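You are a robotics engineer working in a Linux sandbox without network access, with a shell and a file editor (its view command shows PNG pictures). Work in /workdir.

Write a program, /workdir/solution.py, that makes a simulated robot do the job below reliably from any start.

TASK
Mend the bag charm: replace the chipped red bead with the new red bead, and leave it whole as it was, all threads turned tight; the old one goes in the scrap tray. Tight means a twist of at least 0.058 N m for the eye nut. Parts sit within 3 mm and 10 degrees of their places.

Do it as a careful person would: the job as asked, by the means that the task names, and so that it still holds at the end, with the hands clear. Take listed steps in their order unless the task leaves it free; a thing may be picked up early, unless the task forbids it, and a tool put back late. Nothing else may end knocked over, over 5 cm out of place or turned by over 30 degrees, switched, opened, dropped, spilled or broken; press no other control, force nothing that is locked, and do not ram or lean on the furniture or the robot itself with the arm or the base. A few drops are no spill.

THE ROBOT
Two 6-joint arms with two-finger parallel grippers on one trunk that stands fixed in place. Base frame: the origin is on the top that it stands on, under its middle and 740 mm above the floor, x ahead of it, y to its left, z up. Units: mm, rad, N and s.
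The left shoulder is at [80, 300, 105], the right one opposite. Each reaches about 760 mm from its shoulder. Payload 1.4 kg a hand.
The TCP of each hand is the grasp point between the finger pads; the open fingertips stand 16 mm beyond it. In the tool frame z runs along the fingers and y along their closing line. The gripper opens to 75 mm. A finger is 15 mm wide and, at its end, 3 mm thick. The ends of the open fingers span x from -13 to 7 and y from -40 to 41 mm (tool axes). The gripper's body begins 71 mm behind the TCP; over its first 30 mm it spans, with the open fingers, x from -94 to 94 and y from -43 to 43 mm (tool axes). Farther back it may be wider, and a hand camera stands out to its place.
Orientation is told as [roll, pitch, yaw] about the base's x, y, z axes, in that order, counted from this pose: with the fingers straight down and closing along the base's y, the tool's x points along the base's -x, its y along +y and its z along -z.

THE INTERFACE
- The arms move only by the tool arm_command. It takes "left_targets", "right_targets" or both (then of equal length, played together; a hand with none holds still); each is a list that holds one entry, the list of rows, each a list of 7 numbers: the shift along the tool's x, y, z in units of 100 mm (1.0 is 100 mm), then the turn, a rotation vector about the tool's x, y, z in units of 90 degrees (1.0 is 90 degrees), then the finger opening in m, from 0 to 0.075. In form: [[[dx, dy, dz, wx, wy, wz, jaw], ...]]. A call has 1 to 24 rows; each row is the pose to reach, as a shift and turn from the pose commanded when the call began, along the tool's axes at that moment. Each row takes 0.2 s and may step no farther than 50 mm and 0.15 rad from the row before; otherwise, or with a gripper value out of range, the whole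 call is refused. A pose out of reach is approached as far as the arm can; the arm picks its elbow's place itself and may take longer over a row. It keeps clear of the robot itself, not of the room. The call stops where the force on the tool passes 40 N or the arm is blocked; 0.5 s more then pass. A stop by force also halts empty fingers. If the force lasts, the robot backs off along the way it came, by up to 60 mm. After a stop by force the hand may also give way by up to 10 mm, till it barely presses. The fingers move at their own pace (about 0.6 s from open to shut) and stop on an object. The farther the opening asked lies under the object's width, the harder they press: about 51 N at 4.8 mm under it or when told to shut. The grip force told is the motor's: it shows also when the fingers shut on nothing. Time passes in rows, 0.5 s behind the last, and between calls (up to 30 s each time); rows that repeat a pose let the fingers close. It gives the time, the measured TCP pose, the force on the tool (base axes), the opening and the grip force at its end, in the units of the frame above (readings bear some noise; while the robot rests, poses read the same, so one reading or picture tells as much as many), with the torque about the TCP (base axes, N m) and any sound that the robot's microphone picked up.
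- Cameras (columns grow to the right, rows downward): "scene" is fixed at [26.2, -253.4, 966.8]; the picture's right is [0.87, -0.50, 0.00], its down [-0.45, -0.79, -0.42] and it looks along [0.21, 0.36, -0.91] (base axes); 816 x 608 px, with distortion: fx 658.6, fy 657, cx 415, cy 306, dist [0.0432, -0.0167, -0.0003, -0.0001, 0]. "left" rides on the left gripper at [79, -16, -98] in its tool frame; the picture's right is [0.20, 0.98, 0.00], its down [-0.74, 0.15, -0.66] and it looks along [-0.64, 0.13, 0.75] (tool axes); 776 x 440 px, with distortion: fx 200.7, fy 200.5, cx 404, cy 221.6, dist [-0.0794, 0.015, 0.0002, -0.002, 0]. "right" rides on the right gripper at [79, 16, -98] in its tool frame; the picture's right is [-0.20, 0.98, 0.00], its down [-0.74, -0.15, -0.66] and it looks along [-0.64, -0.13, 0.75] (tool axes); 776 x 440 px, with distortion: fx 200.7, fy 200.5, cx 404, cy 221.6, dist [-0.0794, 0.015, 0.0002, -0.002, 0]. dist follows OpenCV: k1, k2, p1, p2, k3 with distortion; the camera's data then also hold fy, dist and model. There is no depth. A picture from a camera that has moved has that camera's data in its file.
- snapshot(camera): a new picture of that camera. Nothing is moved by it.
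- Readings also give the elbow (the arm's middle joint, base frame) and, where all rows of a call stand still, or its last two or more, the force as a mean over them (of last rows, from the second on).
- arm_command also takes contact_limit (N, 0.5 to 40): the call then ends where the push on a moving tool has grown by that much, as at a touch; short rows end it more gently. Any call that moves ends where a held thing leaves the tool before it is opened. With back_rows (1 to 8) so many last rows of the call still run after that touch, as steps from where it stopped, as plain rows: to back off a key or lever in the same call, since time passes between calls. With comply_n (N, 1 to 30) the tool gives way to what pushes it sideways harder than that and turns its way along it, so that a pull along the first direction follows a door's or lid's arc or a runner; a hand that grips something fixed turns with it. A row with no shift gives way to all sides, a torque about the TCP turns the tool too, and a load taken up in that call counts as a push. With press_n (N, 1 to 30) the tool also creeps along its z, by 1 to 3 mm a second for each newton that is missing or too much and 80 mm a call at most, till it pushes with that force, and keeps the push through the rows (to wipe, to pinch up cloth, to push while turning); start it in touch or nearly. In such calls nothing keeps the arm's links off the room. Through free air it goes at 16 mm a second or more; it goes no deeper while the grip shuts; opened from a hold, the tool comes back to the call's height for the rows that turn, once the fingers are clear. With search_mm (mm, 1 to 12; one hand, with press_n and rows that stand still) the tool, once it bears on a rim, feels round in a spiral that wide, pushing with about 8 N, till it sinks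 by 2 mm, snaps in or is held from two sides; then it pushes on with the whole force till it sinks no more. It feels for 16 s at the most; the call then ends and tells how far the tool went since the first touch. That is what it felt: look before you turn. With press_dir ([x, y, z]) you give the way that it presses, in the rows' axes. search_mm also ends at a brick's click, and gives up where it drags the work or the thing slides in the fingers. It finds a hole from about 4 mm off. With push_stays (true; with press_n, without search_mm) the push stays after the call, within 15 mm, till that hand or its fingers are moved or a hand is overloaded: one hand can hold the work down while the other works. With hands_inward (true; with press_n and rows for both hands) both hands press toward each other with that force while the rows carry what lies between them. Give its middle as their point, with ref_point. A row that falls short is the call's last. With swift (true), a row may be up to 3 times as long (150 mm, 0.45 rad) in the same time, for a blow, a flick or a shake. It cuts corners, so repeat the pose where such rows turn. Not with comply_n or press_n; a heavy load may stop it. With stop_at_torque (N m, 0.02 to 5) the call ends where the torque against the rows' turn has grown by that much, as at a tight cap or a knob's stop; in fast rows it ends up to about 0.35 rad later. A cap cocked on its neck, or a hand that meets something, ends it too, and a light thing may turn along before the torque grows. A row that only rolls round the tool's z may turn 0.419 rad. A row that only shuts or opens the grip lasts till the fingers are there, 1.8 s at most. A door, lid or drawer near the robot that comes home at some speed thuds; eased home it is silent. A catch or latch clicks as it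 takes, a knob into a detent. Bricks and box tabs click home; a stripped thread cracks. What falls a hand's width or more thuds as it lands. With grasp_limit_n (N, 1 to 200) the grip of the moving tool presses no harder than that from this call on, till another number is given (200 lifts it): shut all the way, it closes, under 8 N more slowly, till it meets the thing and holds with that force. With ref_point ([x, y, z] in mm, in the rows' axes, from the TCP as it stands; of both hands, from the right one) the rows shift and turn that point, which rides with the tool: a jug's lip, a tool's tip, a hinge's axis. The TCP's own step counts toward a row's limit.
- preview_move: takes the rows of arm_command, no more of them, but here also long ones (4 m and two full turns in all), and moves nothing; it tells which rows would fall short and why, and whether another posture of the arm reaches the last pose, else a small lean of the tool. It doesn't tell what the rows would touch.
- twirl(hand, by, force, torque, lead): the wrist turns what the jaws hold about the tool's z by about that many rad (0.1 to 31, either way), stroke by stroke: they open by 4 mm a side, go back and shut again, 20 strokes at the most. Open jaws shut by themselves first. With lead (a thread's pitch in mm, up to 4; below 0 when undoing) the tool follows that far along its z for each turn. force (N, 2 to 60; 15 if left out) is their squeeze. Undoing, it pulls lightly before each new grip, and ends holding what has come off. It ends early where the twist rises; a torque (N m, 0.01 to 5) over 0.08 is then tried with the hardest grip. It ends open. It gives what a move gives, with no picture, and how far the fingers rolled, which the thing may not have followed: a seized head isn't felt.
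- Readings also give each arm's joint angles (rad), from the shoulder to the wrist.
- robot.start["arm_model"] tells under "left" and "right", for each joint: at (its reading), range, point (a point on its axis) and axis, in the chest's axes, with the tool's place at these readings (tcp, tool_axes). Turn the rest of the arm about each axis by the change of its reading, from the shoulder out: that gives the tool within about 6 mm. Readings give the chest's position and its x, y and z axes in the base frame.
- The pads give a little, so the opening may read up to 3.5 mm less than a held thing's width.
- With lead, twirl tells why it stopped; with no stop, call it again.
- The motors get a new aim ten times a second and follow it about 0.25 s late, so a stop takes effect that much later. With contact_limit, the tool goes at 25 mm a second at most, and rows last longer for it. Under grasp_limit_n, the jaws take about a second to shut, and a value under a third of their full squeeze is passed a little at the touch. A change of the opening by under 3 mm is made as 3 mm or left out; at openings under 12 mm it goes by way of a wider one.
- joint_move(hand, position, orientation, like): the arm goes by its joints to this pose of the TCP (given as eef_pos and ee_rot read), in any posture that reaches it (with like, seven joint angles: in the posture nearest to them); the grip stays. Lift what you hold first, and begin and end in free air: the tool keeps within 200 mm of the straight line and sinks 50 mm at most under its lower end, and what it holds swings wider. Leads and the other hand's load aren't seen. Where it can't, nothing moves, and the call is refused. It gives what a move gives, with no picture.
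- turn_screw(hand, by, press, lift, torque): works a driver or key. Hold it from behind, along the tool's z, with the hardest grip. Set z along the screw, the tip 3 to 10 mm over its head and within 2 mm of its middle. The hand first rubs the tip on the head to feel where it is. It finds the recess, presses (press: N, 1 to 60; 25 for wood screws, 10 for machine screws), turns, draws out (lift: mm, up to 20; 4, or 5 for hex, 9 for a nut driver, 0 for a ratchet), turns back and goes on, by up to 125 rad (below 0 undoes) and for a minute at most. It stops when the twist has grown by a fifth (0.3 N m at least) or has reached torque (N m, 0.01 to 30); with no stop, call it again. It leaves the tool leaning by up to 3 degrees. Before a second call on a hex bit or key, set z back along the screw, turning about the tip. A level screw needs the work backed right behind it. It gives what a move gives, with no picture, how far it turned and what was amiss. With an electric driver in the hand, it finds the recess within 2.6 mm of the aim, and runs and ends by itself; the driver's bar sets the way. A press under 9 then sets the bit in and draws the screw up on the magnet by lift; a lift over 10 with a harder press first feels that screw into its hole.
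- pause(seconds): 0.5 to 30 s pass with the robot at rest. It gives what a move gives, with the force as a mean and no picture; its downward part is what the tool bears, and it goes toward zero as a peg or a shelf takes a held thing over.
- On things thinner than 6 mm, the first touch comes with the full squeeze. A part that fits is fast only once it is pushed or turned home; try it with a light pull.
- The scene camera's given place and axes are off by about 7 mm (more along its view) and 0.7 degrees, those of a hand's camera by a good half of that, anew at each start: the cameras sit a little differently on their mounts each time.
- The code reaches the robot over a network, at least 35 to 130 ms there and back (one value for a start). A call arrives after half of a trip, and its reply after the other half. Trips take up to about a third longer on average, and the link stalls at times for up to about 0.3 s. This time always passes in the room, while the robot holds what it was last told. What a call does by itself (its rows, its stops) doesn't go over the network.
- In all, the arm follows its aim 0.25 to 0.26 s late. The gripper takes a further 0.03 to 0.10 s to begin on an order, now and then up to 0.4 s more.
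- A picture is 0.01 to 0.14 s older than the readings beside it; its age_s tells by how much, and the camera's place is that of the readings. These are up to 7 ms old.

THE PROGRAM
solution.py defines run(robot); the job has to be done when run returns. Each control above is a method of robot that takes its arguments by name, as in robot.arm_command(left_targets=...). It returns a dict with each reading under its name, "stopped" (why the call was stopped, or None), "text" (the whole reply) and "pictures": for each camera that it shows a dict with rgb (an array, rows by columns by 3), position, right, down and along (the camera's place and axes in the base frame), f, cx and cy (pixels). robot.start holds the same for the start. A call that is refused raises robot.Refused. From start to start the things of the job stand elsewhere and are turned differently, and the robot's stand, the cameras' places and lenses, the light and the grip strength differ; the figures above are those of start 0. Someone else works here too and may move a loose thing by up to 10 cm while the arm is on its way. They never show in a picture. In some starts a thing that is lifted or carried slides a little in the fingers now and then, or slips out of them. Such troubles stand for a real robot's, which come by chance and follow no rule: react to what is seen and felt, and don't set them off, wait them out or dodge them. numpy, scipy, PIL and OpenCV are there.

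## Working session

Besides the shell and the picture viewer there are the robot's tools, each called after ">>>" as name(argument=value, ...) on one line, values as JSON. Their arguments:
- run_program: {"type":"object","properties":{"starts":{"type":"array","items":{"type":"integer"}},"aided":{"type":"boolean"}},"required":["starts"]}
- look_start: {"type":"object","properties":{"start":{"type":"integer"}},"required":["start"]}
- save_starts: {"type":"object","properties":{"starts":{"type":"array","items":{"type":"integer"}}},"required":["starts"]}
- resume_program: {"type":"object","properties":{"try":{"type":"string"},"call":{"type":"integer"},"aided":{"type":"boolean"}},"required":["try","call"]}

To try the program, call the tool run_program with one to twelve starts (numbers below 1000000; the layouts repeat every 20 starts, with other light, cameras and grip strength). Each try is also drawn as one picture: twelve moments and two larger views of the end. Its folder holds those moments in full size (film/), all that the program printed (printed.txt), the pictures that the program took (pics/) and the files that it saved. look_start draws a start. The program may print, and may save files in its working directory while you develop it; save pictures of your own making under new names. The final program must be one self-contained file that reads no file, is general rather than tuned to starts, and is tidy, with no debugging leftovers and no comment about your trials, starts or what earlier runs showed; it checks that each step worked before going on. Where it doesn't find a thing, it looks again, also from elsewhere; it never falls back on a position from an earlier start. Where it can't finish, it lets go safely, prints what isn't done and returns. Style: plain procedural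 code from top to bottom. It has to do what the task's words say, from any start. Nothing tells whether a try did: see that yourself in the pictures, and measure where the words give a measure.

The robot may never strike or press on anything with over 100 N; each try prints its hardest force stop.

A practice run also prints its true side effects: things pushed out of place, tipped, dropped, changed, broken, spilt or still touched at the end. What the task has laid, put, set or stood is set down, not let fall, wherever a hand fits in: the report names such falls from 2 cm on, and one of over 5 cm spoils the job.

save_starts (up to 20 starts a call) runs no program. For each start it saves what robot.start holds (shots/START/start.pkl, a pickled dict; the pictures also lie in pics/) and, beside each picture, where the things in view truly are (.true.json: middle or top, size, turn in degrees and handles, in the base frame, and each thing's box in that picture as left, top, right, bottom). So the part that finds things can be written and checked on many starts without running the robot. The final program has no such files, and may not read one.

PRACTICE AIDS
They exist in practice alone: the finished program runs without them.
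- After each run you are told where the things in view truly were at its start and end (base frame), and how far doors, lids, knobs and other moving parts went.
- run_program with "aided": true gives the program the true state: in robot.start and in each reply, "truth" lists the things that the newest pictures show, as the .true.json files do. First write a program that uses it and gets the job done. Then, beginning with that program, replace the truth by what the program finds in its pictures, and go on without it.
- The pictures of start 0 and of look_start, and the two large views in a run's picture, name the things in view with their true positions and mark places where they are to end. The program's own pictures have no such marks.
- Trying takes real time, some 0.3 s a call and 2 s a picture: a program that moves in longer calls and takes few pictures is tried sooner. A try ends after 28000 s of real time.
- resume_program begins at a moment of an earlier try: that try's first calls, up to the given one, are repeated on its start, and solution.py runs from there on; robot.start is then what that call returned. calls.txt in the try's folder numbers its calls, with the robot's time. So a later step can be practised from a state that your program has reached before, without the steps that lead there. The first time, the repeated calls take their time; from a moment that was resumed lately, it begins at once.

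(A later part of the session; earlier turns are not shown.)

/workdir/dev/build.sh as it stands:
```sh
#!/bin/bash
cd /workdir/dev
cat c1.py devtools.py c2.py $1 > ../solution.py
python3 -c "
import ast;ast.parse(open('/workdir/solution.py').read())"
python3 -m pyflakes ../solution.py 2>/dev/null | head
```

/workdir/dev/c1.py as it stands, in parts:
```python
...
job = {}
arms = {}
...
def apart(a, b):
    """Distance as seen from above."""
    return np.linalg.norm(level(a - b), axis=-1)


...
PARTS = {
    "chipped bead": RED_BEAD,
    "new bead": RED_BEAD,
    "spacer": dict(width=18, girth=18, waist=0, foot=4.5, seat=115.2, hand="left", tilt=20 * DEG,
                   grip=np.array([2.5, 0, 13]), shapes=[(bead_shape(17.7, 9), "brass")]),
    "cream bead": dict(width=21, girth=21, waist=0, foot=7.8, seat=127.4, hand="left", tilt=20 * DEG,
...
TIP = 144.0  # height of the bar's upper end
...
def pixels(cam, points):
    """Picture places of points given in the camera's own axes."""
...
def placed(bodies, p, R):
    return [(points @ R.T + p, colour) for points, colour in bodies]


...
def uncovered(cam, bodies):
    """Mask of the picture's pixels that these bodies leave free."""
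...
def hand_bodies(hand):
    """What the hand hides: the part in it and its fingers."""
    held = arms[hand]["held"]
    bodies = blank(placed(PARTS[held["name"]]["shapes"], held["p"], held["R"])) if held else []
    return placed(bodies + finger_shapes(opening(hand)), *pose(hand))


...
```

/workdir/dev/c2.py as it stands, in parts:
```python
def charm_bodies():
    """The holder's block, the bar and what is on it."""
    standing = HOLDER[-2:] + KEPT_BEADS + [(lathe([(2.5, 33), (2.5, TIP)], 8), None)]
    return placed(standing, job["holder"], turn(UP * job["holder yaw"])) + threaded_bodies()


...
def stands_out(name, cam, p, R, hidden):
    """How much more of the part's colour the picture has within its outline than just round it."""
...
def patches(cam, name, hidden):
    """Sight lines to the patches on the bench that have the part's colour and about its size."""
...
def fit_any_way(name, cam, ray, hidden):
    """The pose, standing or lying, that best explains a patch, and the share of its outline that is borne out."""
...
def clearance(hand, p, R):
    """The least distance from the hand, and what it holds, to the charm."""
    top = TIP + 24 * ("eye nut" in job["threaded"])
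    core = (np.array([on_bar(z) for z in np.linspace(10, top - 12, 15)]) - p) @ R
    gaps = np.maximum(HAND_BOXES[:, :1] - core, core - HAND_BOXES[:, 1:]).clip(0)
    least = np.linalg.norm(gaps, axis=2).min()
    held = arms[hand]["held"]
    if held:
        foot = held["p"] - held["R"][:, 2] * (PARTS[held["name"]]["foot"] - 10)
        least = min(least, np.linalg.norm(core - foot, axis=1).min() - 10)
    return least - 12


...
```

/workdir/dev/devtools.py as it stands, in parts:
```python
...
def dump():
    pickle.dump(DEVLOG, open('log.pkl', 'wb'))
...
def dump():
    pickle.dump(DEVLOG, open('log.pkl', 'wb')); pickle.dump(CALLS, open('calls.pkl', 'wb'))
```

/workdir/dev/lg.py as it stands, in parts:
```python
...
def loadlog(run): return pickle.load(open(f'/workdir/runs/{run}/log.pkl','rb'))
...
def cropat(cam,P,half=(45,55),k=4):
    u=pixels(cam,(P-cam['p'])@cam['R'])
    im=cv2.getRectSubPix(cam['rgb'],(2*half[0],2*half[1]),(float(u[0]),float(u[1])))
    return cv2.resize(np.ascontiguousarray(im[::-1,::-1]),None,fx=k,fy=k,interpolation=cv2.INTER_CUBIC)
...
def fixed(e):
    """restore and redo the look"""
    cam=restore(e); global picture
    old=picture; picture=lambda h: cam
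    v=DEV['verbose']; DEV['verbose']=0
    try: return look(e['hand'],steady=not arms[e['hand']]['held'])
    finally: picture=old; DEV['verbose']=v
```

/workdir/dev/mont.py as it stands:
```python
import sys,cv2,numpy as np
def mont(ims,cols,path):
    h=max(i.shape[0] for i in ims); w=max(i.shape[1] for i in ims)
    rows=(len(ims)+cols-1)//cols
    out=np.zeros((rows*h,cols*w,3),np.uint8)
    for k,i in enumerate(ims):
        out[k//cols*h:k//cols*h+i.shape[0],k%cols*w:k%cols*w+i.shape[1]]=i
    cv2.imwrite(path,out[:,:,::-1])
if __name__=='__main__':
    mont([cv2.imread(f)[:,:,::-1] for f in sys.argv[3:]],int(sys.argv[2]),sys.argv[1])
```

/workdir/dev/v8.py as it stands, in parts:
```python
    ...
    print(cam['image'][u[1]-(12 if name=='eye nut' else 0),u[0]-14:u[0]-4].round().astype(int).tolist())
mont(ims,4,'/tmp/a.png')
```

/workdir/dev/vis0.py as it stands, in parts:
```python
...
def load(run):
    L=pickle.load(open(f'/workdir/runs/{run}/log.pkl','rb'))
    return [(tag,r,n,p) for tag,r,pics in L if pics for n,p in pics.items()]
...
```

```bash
            if cam["fixed"] and see_tray(hand, tray, cam):
                break
        else:
            raise RuntimeError(f"the charm's holder or the {tray} is not to be seen")
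    see_loose("right", "new bead", cam)


def base_distance(hand, point):
    return apart(point, arms[hand]["points"][0])


def look_down_on(hand, point, swerve=0.0):
    make_room(hand)
    travel(hand, *passable(hand, level(point) + 120 * UP, attitude(bearing(hand, point) + swerve, 14 * DEG)), jaw=60)
    return look(hand)


def search(name):
    """Find a part that is not where it was: on the bar, or else view by view on the bench."""
    last = job["last seen"].get(name, job["holder"])
    swerve = (0, 30, -30)[job["setbacks"] % 3] * DEG
    if name in job["last seen"] and apart(last, job["holder"]) < 30 and sits_on_bar(name, swerve):
        job["threaded"].append(name)
        return
    spots = [np.array([x, y, 0.0]) for x in (130, 270, 410) for y in range(-540, 541, 180)]
    for spot in [last] + sorted(spots, key=lambda spot: apart(spot, last)):
        hand = min(HANDS, key=lambda hand: base_distance(hand, spot) - 120 * (hand == PARTS[name]["hand"]))
        if not 190 < base_distance(hand, spot) < 520:
            continue
        cam = look_down_on(hand, spot, swerve)
        for other in list(job["loose"]):
            see_loose(hand, other, cam)
        if see_loose(hand, name, cam):
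            return
    job["ruled out"] = []
    raise RuntimeError(f"the {name} is nowhere to be seen")


def pick_up(name):
    """Take a part that rests on the bench or in a tray, following it if it has been moved."""
    place = job["loose"][name][0]
    hand = min(HANDS, key=lambda hand: max(base_distance(hand, place) - 520 * (hand == PARTS[name]["hand"]), 0))
    if base_distance(hand, place) > 520:
        hand = min(HANDS, key=lambda hand: base_distance(hand, place))
    make_room(hand)
    misses = 0
    for _ in range(6):
        R = plan_grip(hand, name)
        planned = job["loose"][name]

        def goal(height):
            point, grip, _ = taken_at(name)
            return point - R @ grip + height * UP, R

        def as_planned(within):
            p, axes = job["loose"][name]
            return apart(p, planned[0]) < within and abs(axes[:, 2] @ planned[1][:, 2]) > np.cos(14 * DEG)

        travel(hand, *goal(50), jaw=wide(name))
        if not see_loose(hand, name, look(hand)):
            misses += 1
            job["tried in vain"].append(job["heading"])
            if misses == 2:
                break
            continue
        if not as_planned(20):
            continue
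        planned = job["loose"][name]
        move(hand, [goal(40), goal(4)], pace=14, rest=1, contact_limit=None)
        if not see_loose(hand, name, picture(hand)) or not as_planned(8):
            job["tried in vain"].append(job["heading"])
            continue
        settle(hand, *goal(0), within=0.9, tries=3)
        if shut_on(hand, name, *job["loose"][name], taken_at(name)[2]):
            place, _ = job["loose"].pop(name)
            if name == "new bead":
                job.setdefault("bead's stand", level(place))
            rise(hand, 45)
            see_held(hand, picture(hand))
            return
        job["tried in vain"].append(job["heading"])
    job["ruled out"].append(job["loose"].pop(name)[0])
    raise RuntimeError(f"the {name} could not be picked up where it was seen")


def free_spot(hand, tray):
    """Where a part is to stand: in a tray or, with none given, where the new bead was taken from."""
    if tray is None:
        return job["bead's stand"]
    middle, yaw = job["trays"][tray]
    if tray == "scrap tray":
        return middle
    length, width = np.array(TRAYS[tray][:2]) / 2 - 30
    spots = [middle + turn(UP * yaw) @ [u, v, 0]
             for u in np.linspace(-length, length, 9) for v in np.linspace(-width, width, 14)]
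    return min(spots, key=lambda spot: apart(spot, job["holder"]) + 5 * max(0, 215 - base_distance(hand, spot))
               + sum(10 * max(0, 55 - apart(spot, p)) for p, _ in job["loose"].values()))


def put_down(hand, tray):
    """Set the held part down, as nearly upright as the hand can, and see where it has come to rest."""
    held = arms[hand]["held"]
    name = held["name"]
    see_held(hand, picture(hand))

    def goal(height):
        return spot + (TRAY_FLOOR + depth_below(name, R @ held["R"]) + height) * UP - R @ held["p"], R

    for _ in range(4):
        spot, wanted = free_spot(hand, tray), upright_tilt(hand)
        tilts = np.unique(np.clip(np.r_[wanted, np.linspace(-LOW_TILT, LOW_TILT, 11)], -LOW_TILT, LOW_TILT))
        wishes = [(5 * abs(tilt - wanted) + facing_cost(yaw, spot), yaw, tilt) for yaw in headings(hand, spot) for tilt in tilts]
        R = best_attitude(hand, name, spot + (TRAY_FLOOR + PARTS[name]["foot"]) * UP, held["p"], wishes)
        travel(hand, *goal(60))
        cam = look(hand)
        see_held(hand, cam)
        if tray is None:
            break
        before = job["trays"][tray][0]
        for other in [other for other, (p, _) in job["loose"].items() if apart(p, spot) < 150]:
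            see_loose(hand, other, cam)
        if not see_tray(hand, tray, cam):
            job["tried in vain"].append(job["heading"])
        elif apart(job["trays"][tray][0], before) < 12 and all(apart(p, spot) > 35 for p, _ in job["loose"].values()):
            spot = spot + job["trays"][tray][0] - before
            break
    else:
        raise RuntimeError(f"no free place in the {tray} is to be seen")
    move(hand, [goal(7)], pace=15, rest=1)
    see_held(hand, look(hand))
    lower_to_touch(hand, 22)
    say("PUT", name, held_point(hand) - job["holder"], pose(hand)[1] @ held["R"][:, 2])  #DEV
    if held_point(hand)[2] - depth_below(name, pose(hand)[1] @ held["R"]) > TRAY_FLOOR + 12:
        rise(hand, 30)
        raise RuntimeError(f"something is in the way of the {name}")
    job["loose"][name] = held_point(hand), turn(UP * hand_yaw(hand))
    let_go(hand)
    rise(hand, 45)
    if not see_loose(hand, name, look(hand)):
        del job["loose"][name]


def in_tray(name, tray):
    middle, yaw = job["trays"][tray]
    return (abs((job["loose"][name][0] - middle) @ turn(UP * yaw))[:2] < np.array(TRAYS[tray][:2]) / 2 - 4).all()


# ---------------------------------------------------------------- work on the bar

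def above_bar(hand, name, swerve=0.0):
    """Bring the open hand over a part's seat, and look."""
    make_room(hand)
    height = 186 if name == "eye nut" else TIP + 16
    travel(hand, *grip_pose(name, on_bar(height), bearing(hand, job["holder"]) + swerve), jaw=wide(name))
    return look(hand)


def seen_at_seat(hand, name, cam):
    """Whether the picture shows the part in its place on the bar."""
    seat, hidden = PARTS[name]["seat"], hand_bodies(hand)
    R = turn(UP * ring_yaw(cam, on_bar(seat + 2))) if name == "eye nut" else np.eye(3)
    p, R, share = fit_part(name, cam, on_bar(seat), R, [0.7, 0.7, 3, 1, 1, 8], hidden)
    say("SEATED", name, p - on_bar(seat), round(share, 2), round(stands_out(name, cam, p, R, hidden), 2))  #DEV
    if name == "eye nut" and share > 0.4:
        job["nut height"] = p[2]
    return (share > 0.4 and stands_out(name, cam, p, R, hidden) > 0.3
            and -3 < p[2] - seat < (7 if name == "eye nut" else 3))


def sits_on_bar(name, swerve):
    hand = PARTS[name]["hand"]
    return seen_at_seat(hand, name, above_bar(hand, name, swerve))


def draw_off(hand, first):
    """Lift the held part off the bar, stage by stage; false, with the part lowered again, if the bar comes along."""
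    name = arms[hand]["held"]["name"]
    start, R = pose(hand)
    for lift in [first] + [10] * 12:
        move(hand, [(level(start) + (pose(hand)[0][2] + lift) * UP, R)], pace=5)
        say("LIFTED", pose(hand)[0] - start)  #DEV
        if bar_rise(hand, look(hand, steady=False)) > np.clip(0.4 * (pose(hand)[0] - start)[2], 1.8, 3.5):
            break
        if held_point(hand)[2] - PARTS[name]["foot"] > TIP + 4:
            job["threaded"].remove(name)
            return True
    move(hand, [(start, R)], pace=4)
    return False


def take_off(name):
    """Take the topmost bead off the bar."""
    hand, seat = PARTS[name]["hand"], on_bar(PARTS[name]["seat"])
    above_bar(hand, name)
    for _ in range(3):
        goal = grip_pose(name, seat, bearing(hand, job["holder"]))
        move(hand, [goal], pace=12)
        look(hand)
        settle(hand, *goal, within=0.8, tries=4)
        if shut_on(hand, name, seat):
            if draw_off(hand, 10):
                return
            let_go(hand)
    raise RuntimeError(f"the {name} does not come off the bar")


def over_tip(hand):
    """Bring the held part's hole down over the tip of the bar."""
    held = arms[hand]["held"]
    name, yaw = held["name"], bearing(hand, job["holder"])
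    foot = PARTS[name]["foot"]
    travel(hand, *carry_pose(hand, on_bar(TIP + foot + 10), yaw))
    see_held(hand, look(hand))
    for ahead, aside in ((0, 0), (0, 0), (2.5, 0), (-2.5, 0), (0, 2.5), (0, -2.5)):
        aim = on_bar(TIP + foot) + turn(UP * yaw) @ [ahead, aside, 0]
        for _ in range(3):
            if abs(upright_tilt(hand) - PARTS[name]["tilt"]) > 14 * DEG:
                raise RuntimeError(f"the {name} has swung in the fingers")
            settle(hand, *carry_pose(hand, aim + 4 * UP, yaw), within=0.8, tries=3)
            see_held(hand, look(hand))
            if apart(held_point(hand), aim) < 0.9:
                break
        off = held_point(hand) - aim  #DEV
        move(hand, [carry_pose(hand, aim - 6 * UP, yaw)], pace=2)
        say("PUSH", name, (ahead, aside), off, held_point(hand) - aim, job["reading"][hand + "_ft_force"])  #DEV
        if held_point(hand)[2] < aim[2] - 2.3:
            job["threaded"].append(name)
            return
        # The part rests on the tip, and its height there tells how far along the line of sight it sits.
        cam = look(hand, steady=False)
        see_held(hand, cam)
        ray = unit(held_point(hand) - cam["p"])
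        say("ON TIP", held_point(hand) - aim, ray)  #DEV
        held["p"] += pose(hand)[1].T @ ray * np.clip((aim[2] - held_point(hand)[2]) / ray[2], -4, 4)
        rise(hand, 12, pace=4)
    raise RuntimeError(f"the {name} does not go onto the bar")


def thread(hand):
    """Carry the held bead down the bar to its seat, and leave it there."""
    name = arms[hand]["held"]["name"]
    seat = PARTS[name]["seat"]
    over_tip(hand)
    yaw = hand_yaw(hand)
    for _ in range(3):
        move(hand, [carry_pose(hand, on_bar(seat), yaw)], pace=5, contact_limit=12)
        say("SEAT", held_point(hand) - on_bar(seat), job["reading"][hand + "_ft_force"])  #DEV
        if held_point(hand)[2] < seat + 2:
            break
    let_go(hand)
    move(hand, [grip_pose(name, on_bar(TIP + 16), yaw)], pace=12)
    if not seen_at_seat(hand, name, look(hand)):
        raise RuntimeError(f"the {name} is not to be seen at its seat")


# ---------------------------------------------------------------- the eye nut

def swing_ends():
    """The two headings between which the left hand can swing round the nut."""
    middle = bearing("left", job["holder"])
    ends = []
    for side in (-1, 1):
        yaws = middle + side * np.arange(70, 49, -2) * DEG
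        fits = [yaw for yaw in yaws if as_read("left", *grip_pose("eye nut", on_bar(166), yaw))[3] > 1.5 * DEG]
        ends.append(fits[0] if fits else yaws[-1])
    return ends


def swing(height, yaw, step=14 * DEG, **options):
    """Turn the left hand round the bar to a heading, with its grip at this height."""
    start = hand_yaw("left")
    yaws = np.linspace(start, yaw, 2 + int(abs(yaw - start) / step))[1:]
    return move("left", [grip_pose("eye nut", on_bar(height), a) for a in yaws], pace=40, **options)


def approach_nut():
    """Look at the charm from three sides, which teaches the arm's errors, and note how the nut sits."""
    above_bar("left", "eye nut")
    middle = bearing("left", job["holder"])
    seen = False
    for yaw in (middle + 55 * DEG, middle, middle - 55 * DEG):
        swing(184, yaw, step=25 * DEG)
        seen = see_nut(look("left")) or seen
    if not seen:
        raise RuntimeError("the eye nut is not to be seen on the bar")


def grip_nut(sense):
    """Take the eye flat, as far back as can be for a stroke in this sense (1 undoes, -1 tightens).

    An eye that lags behind the fingers is turned on by them as they shut. Gives the heading at the stroke's end.
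    """
    start, end = swing_ends()[::sense]
    lag = np.pi - abs(end - start) + 12 * DEG
    for _ in range(5):
        yaw = start + sense * max((sense * (job["nut yaw"] - start) + lag) % np.pi - lag, 0)
        swing(job["nut height"], yaw, step=25 * DEG, jaw=wide("eye nut"))
        expected = job["nut yaw"]
        see_nut(look("left"))
        if abs(wrap(job["nut yaw"] - expected, np.pi)) > 20 * DEG:
            continue
        settle("left", *grip_pose("eye nut", on_bar(job["nut height"]), yaw), within=1.2, tries=3)
        if shut_on("left", "eye nut", on_bar(job["nut height"])):
            return end
        job["nut yaw"] += sense * 10 * DEG
    raise RuntimeError("the eye nut cannot be gripped")


def stroke(end, **options):
    """Turn the gripped nut toward a heading; true if a rising twist has stopped it."""
    why = swing(job["nut height"], end, **options)
    job["nut yaw"] = hand_yaw("left")
    show("left", "turned")  #DEV
    return "torque" in (why or "")


def unscrew_nut():
    """Turn the eye nut off its thread and lift it clear."""
    approach_nut()
    for count in range(30):
        stroke(grip_nut(1))
        if (job["nut height"] > PARTS["eye nut"]["seat"] + 1.5 or count > 9) and draw_off("left", 7):
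            return
        let_go("left")
    raise RuntimeError("the eye nut does not come off")


def twist():
    """The twist about the bar that the left wrist feels, its own friction included."""
    return -np.dot(job["reading"]["left_torque"], read_pose("left")[1][:, 2]) / np.cos(PARTS["eye nut"]["tilt"])


def tighten_nut():
    """Run the eye nut down its thread, stroke by stroke, until it takes the twist asked for."""
    if arms["left"]["held"]:
        job["nut height"], end = held_point("left")[2], swing_ends()[0]
    else:
        approach_nut()
        end = grip_nut(-1)
    friction = []
    for _ in range(36):
        before = hand_yaw("left")
        stopped = stroke(end, stop_at_torque=TIGHT)
        if not stopped:
            friction.append(twist())
        elif before - hand_yaw("left") < 15 * DEG:
            stroke(hand_yaw("left") - 8 * DEG)
            felt = twist() - np.median(friction or [0.03])
            if felt > 0.8 * TIGHT:
                break
        if not stopped or hand_yaw("left") - end < 20 * DEG:
            let_go("left")
            end = grip_nut(-1)
    else:
        raise RuntimeError("the eye nut does not come tight")
    let_go("left")
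    if see_nut(look("left")) and job["nut height"] > PARTS["eye nut"]["seat"] + 1.8:
        unscrew_nut()
        raise RuntimeError("the eye nut jammed above its seat")
    print(f"The eye nut is down on its seat and took a twist of {felt:.2f} N m.")


# ---------------------------------------------------------------- the job

def busy_hand():
    return next((hand for hand in HANDS if arms[hand]["held"]), None)


def deliver(hand, goal):
    """Take the held part to its goal or, where it has to be gripped anew first, to a place to stand on."""
    held = arms[hand]["held"]
    if goal == "scrap tray":
        put_down(hand, goal)
    elif goal != "bar" or not held["straight"] or hand not in ("left", PARTS[held["name"]]["hand"]):
        put_down(hand, "sorting tray" if hand == "left" else None)
    elif held["name"] == "eye nut":
        over_tip(hand)
    else:
        thread(hand)


def regroup(name):
    """After a setback: let go of a part that is on the bar and have it looked for; have a held one gripped anew."""
    hand = busy_hand()
    job["setbacks"] += 1
    if name in job["threaded"]:
        if hand:
            let_go(hand)
        job["threaded"].remove(name)
        job["last seen"][name] = on_bar(PARTS[name]["seat"])
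    elif hand:
        arms[hand]["held"]["straight"] = False
        job["tried in vain"].append(job["heading"])


def bring(name, goal):
    """Get a part from wherever it is onto the "bar", into the "scrap tray" or just "aside"."""
    job.update({"setbacks": 0, "tried in vain": [], "ruled out": []})
    for _ in range(40):
        try:
            if name in job["threaded"] and goal == "bar":
                return tighten_nut() if name == "eye nut" else None
            if name in job["threaded"]:
                unscrew_nut() if name == "eye nut" else take_off(name)
            elif busy_hand():
                deliver(busy_hand(), goal)
            elif name not in job["loose"]:
                search(name)
            elif goal == "aside" or goal != "bar" and in_tray(name, goal):
                return
            else:
                pick_up(name)
        except (RuntimeError, job["robot"].Refused) as trouble:
            print(f"Setback: {trouble}.")
            say("SETBACK", trouble)  #DEV
            regroup(name)
            if job["setbacks"] > 9:
                break
    raise RuntimeError(f"the {name} could not be brought to its place")


def stand_down():
    """Set down whatever is still held, and take both hands away."""
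    for hand in sorted(HANDS, key=lambda hand: not arms[hand]["held"]):
        try:
            rest(hand)
            if arms[hand]["held"]:
                rise(hand, 45 - held_point(hand)[2], pace=20)
                lower_to_touch(hand, 60)
                let_go(hand)
                rise(hand, 100)
        except (RuntimeError, job["robot"].Refused) as trouble:
            print(f"While clearing away: {trouble}.")


def check_scrap():
    """Look once more whether the chipped bead lies in the scrap tray, and fetch it back if not."""
    if not see_loose("right", "chipped bead", look_down_on("right", job["loose"]["chipped bead"][0])):
        del job["loose"]["chipped bead"]
    bring("chipped bead", "scrap tray")


def run(robot):
    robot = Proxy(robot)  #DEV
    job.update({"robot": robot, "reading": robot.start, "trays": {}, "loose": {}, "last seen": {}, "ruled out": [],
                "threaded": ["chipped bead", "spacer", "cream bead", "eye nut"], "heading": 0.0,
                "nut height": PARTS["eye nut"]["seat"], "nut yaw": 0.0})
    for hand in HANDS:
        set_up_arm(hand)
    steps = [("eye nut", "aside"), ("cream bead", "aside"), ("spacer", "aside"), ("chipped bead", "scrap tray"),
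             ("new bead", "bar"), ("spacer", "bar"), ("cream bead", "bar"), ("eye nut", "bar")]
    try:
        survey()
        while steps:
            bring(*steps[0])
            steps.pop(0)
            checkpoint(str(len(steps)))  #DEV
        check_scrap()
        print("The charm is mended, and the chipped bead lies in the scrap tray.")
    except (RuntimeError, robot.Refused) as trouble:
        print(f"Stopped: {trouble}. Not done:", "; ".join(f"{name} -> {goal}" for name, goal in steps) or "the last check")
    if "holder" in job:
        stand_down()
    dump()  #DEV
E
sed -i 's/job\["holder_yaw"\]/job["holder yaw"]/g' c1.py; sed -i 's/, rest=1, contact_limit=None)/, rest=1)/' c2.py; ./build.sh
python3 - <<'E'
s=open('/workdir/dev/lg.py').read()
s=s.replace("job['reading']=e['reading']; arms.clear()","job['reading']=e['reading']; job.setdefault('holder yaw',job.get('holder_yaw')); job.setdefault('last seen',{k:v[0] for k,v in job['loose'].items()}); job.setdefault('ruled out',[]); arms.clear()")
open('/workdir/dev/lg.py','w').write(s)
E
```

```text
(no output)
```

```bash
cd /workdir/dev; nproc; python3 - <<'E'
s=open('c2.py').read()
old='''    top = TIP + 24 * ("eye nut" in job["threaded"])
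'''
new='''    held = arms[hand]["held"]
    top = TIP if "eye nut" in job["loose"] or held and held["name"] == "eye nut" else TIP + 24
'''
assert old in s
s=s.replace(old,new).replace('''    least = np.linalg.norm(gaps, axis=2).min()
    held = arms[hand]["held"]
''','''    least = np.linalg.norm(gaps, axis=2).min()
''')
open('c2.py','w').write(s)
E
./build.sh; cat > ev1.py <<'E'
import sys,glob,time,os
os.environ['OMP_NUM_THREADS']='1'
sys.path.insert(0,'/workdir/dev')
exec(open('/workdir/dev/lg.py').read())
cv2.setNumThreads(1)
from multiprocessing import Pool
def say(*a): pass
def one(run):
    out=[]; L=loadlog(run)
    for k,e in enumerate(L):
        if 'holder' not in e['job'] or (not e['job']['loose']) or e['arms'][e['hand']]['held'] and k%3: continue
        if 'eye nut' in e['job']['threaded'] or len(e['job']['loose'])<=1 and k%6: continue
        if len(e['job']['loose'])==1 and k%6: continue
        cam=fixed(e); hand=e['hand']; known=dict(job['loose'])
        for name in ('eye nut','spacer','cream bead','new bead','chipped bead'):
            if name=='chipped bead' and name not in known: continue
            hidden=hand_bodies(hand)
            others=[b for o,(p,R) in known.items() if o!=name for b in placed(PARTS[o]['shapes'],p,1.15*R)]
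            t=time.time(); hit=False
            for ray in patches(cam,name,hidden+others+charm_bodies())[:6]:
                p,R,share=fit_any_way(name,cam,ray,hidden)
                d=apart(p,known[name][0]) if name in known else 999
                hit|=d<15
                out.append((run,e['n'],name,d,share,stands_out(name,cam,p,R,hidden),np.degrees(np.arccos(min(1,R[2,2]))),np.linalg.norm(p-cam['p']),p-job['holder']))
            if name in known and not hit:
                q=(known[name][0]-cam['p'])@cam['R']
                if q[2]>.5*np.linalg.norm(q) and np.linalg.norm(q)<300:
                    u=pixels(cam,q)
                    if 15<u[0]<760 and 15<u[1]<425 and uncovered(cam,hidden+charm_bodies())[int(u[1]),int(u[0])]: out.append((run,e['n'],name,-1,0,0,0,np.linalg.norm(q),known[name][0]-job['holder']))
    return out
runs=[os.path.basename(d) for d in sorted(glob.glob('/workdir/runs/022_start*'))]+['020_start25','020_start27']
with Pool(os.cpu_count()) as P: res=sum(P.map(one,runs),[])
pickle.dump(res,open('/tmp/ev1.pkl','wb'))
E
time timeout 570 python3 ev1.py; cat > ev1r.py <<'E'
import pickle,numpy as np
np.set_printoptions(precision=2,suppress=True,linewidth=200)
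res=pickle.load(open('/tmp/ev1.pkl','rb'))
for name in ('eye nut','spacer','cream bead','new bead','chipped bead'):
    R=[r for r in res if r[2]==name]
    T=np.array([r[4:8] for r in R if 0<=r[3]<15]); F=[r for r in R if r[3]>=15]; M=[r for r in R if r[3]<0]
    near=T[T[:,3]<230]
    print(name,'true',len(T),'missed',len(M),'false',len(F))
    print('  near share',np.percentile(near[:,0],[0,5,25,50]),'out',np.percentile(near[:,1],[0,5,25,50]),'lying',(near[:,2]>18).sum(),'/',len(near),' far share',np.percentile(T[T[:,3]>=230][:,0],[5,25,50]),'lying',(T[T[:,3]>=230][:,2]>18).sum())
    least=.3 if name=='chipped bead' else .55
    P=[r for r in F if r[4]>least and r[5]>.25]
    print('  false accepted',len(P))
    for r in P[::max(1,len(P)//6)]: print('    ',r[0][-2:],r[1],np.array(r[4:8]),r[8].round())
    for r in M[::max(1,len(M)//3)]: print('   miss',r[0][-2:],r[1],round(r[7]),r[8].round())
E
python3 ev1r.py
```

```text
2
eye nut true 365 missed 13 false 196
  near share [0.45 0.6  0.73 0.78] out [0.35 0.45 0.61 0.65] lying 4 / 212  far share [0.59 0.73 0.82] lying 42
  false accepted 97
     21 70 [  0.71   0.27 102.43 410.4 ] [ -93. -215.   14.]
     22 257 [  0.81   0.51  78.83 336.75] [ 24. 143.  12.]
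     24 279 [  0.57   0.7   86.11 302.14] [ 65. -53.   9.]
     30 235 [  0.69   0.34 100.68 351.44] [ 37. 142.   9.]
     32 230 [  0.86   0.44  77.22 331.71] [  4. 144.  14.]
     35 228 [  0.58   0.51   0.02 416.37] [-342. -109.   22.]
     27 285 [  0.65   0.29  96.94 301.28] [ 72. -64.  12.]
   miss 21 230 299 [ -2. 128.  27.]
   miss 24 207 291 [ 17. 128.  27.]
   miss 31 178 196 [  8. 127.  26.]
   miss 35 154 143 [ 35. 127.  27.]
spacer true 129 missed 0 false 145
  near share [0.73 0.74 0.8  0.86] out [0.44 0.54 0.66 0.71] lying 0 / 42  far share [0.82 0.86 0.92] lying 61
  false accepted 43
     21 70 [  0.85   0.29  36.3  402.41] [ -92. -208.   19.]
     23 181 [  0.62   0.41  70.98 326.56] [ 114. -112.   12.]
     24 279 [  0.56   0.45   0.03 316.8 ] [ 80. -70.   9.]
     31 115 [  0.65   0.54  87.93 470.9 ] [-139. -264.   10.]
     33 177 [  0.56   0.4   33.87 330.72] [ 109. -119.   14.]
     35 228 [  0.57   0.36   0.06 423.23] [-345. -109.    4.]
     27 285 [  0.81   0.51  55.85 298.8 ] [ 73. -58.  12.]
cream bead true 258 missed 7 false 2097
  near share [0.49 0.72 0.77 0.83] out [0.45 0.53 0.69 0.8 ] lying 10 / 92  far share [0.54 0.67 0.77] lying 49
  false accepted 583
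     21 42 [  0.61   0.31  27.51 374.47] [  34. -204.   14.]
     23 181 [  0.64   0.31  29.84 350.23] [  34. -204.   13.]
     26 299 [  0.64   0.3   49.31 338.08] [  87. -109.   18.]
     31 153 [  0.85   0.88  87.36 743.89] [-188. -624.   15.]
     33 204 [  0.7    0.49  26.95 488.72] [-149.  344.   21.]
     35 297 [  0.57   0.26  67.93 323.19] [ 97. -86.  16.]
     27 322 [  0.68   0.81  28.45 752.64] [  75. -632.   16.]
   miss 24 195 298 [ 76. 122.  12.]
   miss 25 272 144 [ 74. 173.   9.]
   miss 25 276 173 [  58. -102.   12.]
   miss 25 280 176 [ 74. 323.   2.]
new bead true 267 missed 0 false 91
  near share [0.63 0.7  0.78 0.91] out [0.76 0.84 0.88 0.9 ] lying 5 / 48  far share [0.84 0.9  0.94] lying 21
  false accepted 2
     32 215 [  0.56   0.47  27.96 397.62] [137. 209.  18.]
     27 308 [  0.58   0.6   28.66 255.49] [-106.   -2.   18.]
chipped bead true 77 missed 2 false 31
  near share [0.34 0.35 0.43 0.49] out [0.38 0.44 0.59 0.61] lying 3 / 26  far share [0.58 0.7  0.79] lying 34
  false accepted 29
     21 266 [  0.31   0.42   0.01 285.85] [45. 78. 14.]
     22 282 [  0.72   0.32   0.06 509.48] [  18. -269.   14.]
     24 256 [  0.39   0.48  34.39 291.2 ] [57. 70. 19.]
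     30 244 [  0.36   0.46  28.83 299.32] [41. 81. 19.]
     32 267 [  0.36   0.44  30.19 298.67] [56. 85. 20.]
     34 260 [  0.37   0.5   31.03 297.91] [52. 83. 19.]
     25 241 [  0.31   0.49  35.57 293.5 ] [51. 73. 18.]
     27 249 [  0.44   0.51  31.62 301.67] [53. 76. 19.]
   miss 27 234 290 [-107.  -18.   32.]
   miss 27 238 299 [-107.  -18.   32.]
real	7m8.626s
user	11m57.743s
sys	0m6.880s
```

```bash
cd /workdir/dev; cat > /tmp/a.py <<'E'
import sys; sys.path.insert(0,'/workdir/dev')
exec(open('/workdir/dev/lg.py').read())
res=pickle.load(open('/tmp/ev1.pkl','rb'))
F=[r for r in res if r[3]>=15 and r[7]<280 and r[4]>(.3 if r[2][:2]=='ch' else .55) and r[5]>.25]
Ly=[r for r in res if 0<=r[3]<15 and r[7]<230 and r[6]>18]
M=[r for r in res if r[3]<0 and r[7]<230]
import collections
print(collections.Counter(r[2] for r in F)); print([(r[2][:4],round(r[6]),round(r[4],2),round(r[7])) for r in Ly])
print(np.array(sorted([(r[4],r[5]) for r in F if r[2]=='cream bead'],key=lambda t:-t[1])[:12]).T)
sel=F[::max(1,len(F)//14)][:14]+Ly[::2][:10]+M[:8]
ims=[]; logs={}
for r in sel:
    if r[0] not in logs: logs[r[0]]={e['n']:e for e in loadlog(r[0])}
    cam=fixed(logs[r[0]][r[1]]); im=cropat(cam,job['holder']+r[8],(40,40),2)
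    cv2.putText(im,'%s %d %s'%(r[0][-2:],r[1],r[2][:5]),(3,12),0,.45,(0,255,0),1); cv2.putText(im,'%s %.2f %.2f %.0f'%('M' if r[3]<0 else 'F' if r[3]>15 else 'L',r[4],r[5],r[6]),(3,154),0,.45,(0,255,0),1); ims.append(im)
mont(ims,8,'/tmp/a.png')
E
python3 /tmp/a.py
```

```text
Counter({'cream bead': 64, 'eye nut': 13, 'new bead': 1})
[('eye ', 91, np.float64(0.81), 209), ('new ', 79, np.float64(0.9), 184), ('crea', 51, np.float64(0.96), 196), ('crea', 52, np.float64(0.92), 188), ('crea', 51, np.float64(0.83), 189), ('crea', 30, np.float64(0.77), 206), ('chip', 84, np.float64(0.4), 150), ('crea', 57, np.float64(0.75), 140), ('crea', 61, np.float64(0.83), 203), ('new ', 84, np.float64(0.77), 133), ('chip', 83, np.float64(0.34), 132), ('crea', 64, np.float64(0.78), 206), ('eye ', 100, np.float64(0.91), 221), ('eye ', 80, np.float64(0.88), 200), ('crea', 44, np.float64(0.76), 215), ('new ', 83, np.float64(0.93), 207), ('new ', 81, np.float64(0.92), 204), ('crea', 79, np.float64(0.93), 184), ('eye ', 93, np.float64(0.91), 201), ('new ', 32, np.float64(0.98), 193), ('crea', 31, np.float64(0.87), 191), ('chip', 63, np.float64(0.62), 178)]
[[0.97 0.69 0.66 0.66 0.79 0.81 0.84 0.58 0.55 0.58 0.57 0.63]
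 [0.94 0.87 0.86 0.81 0.78 0.77 0.77 0.76 0.76 0.75 0.74 0.71]]
```

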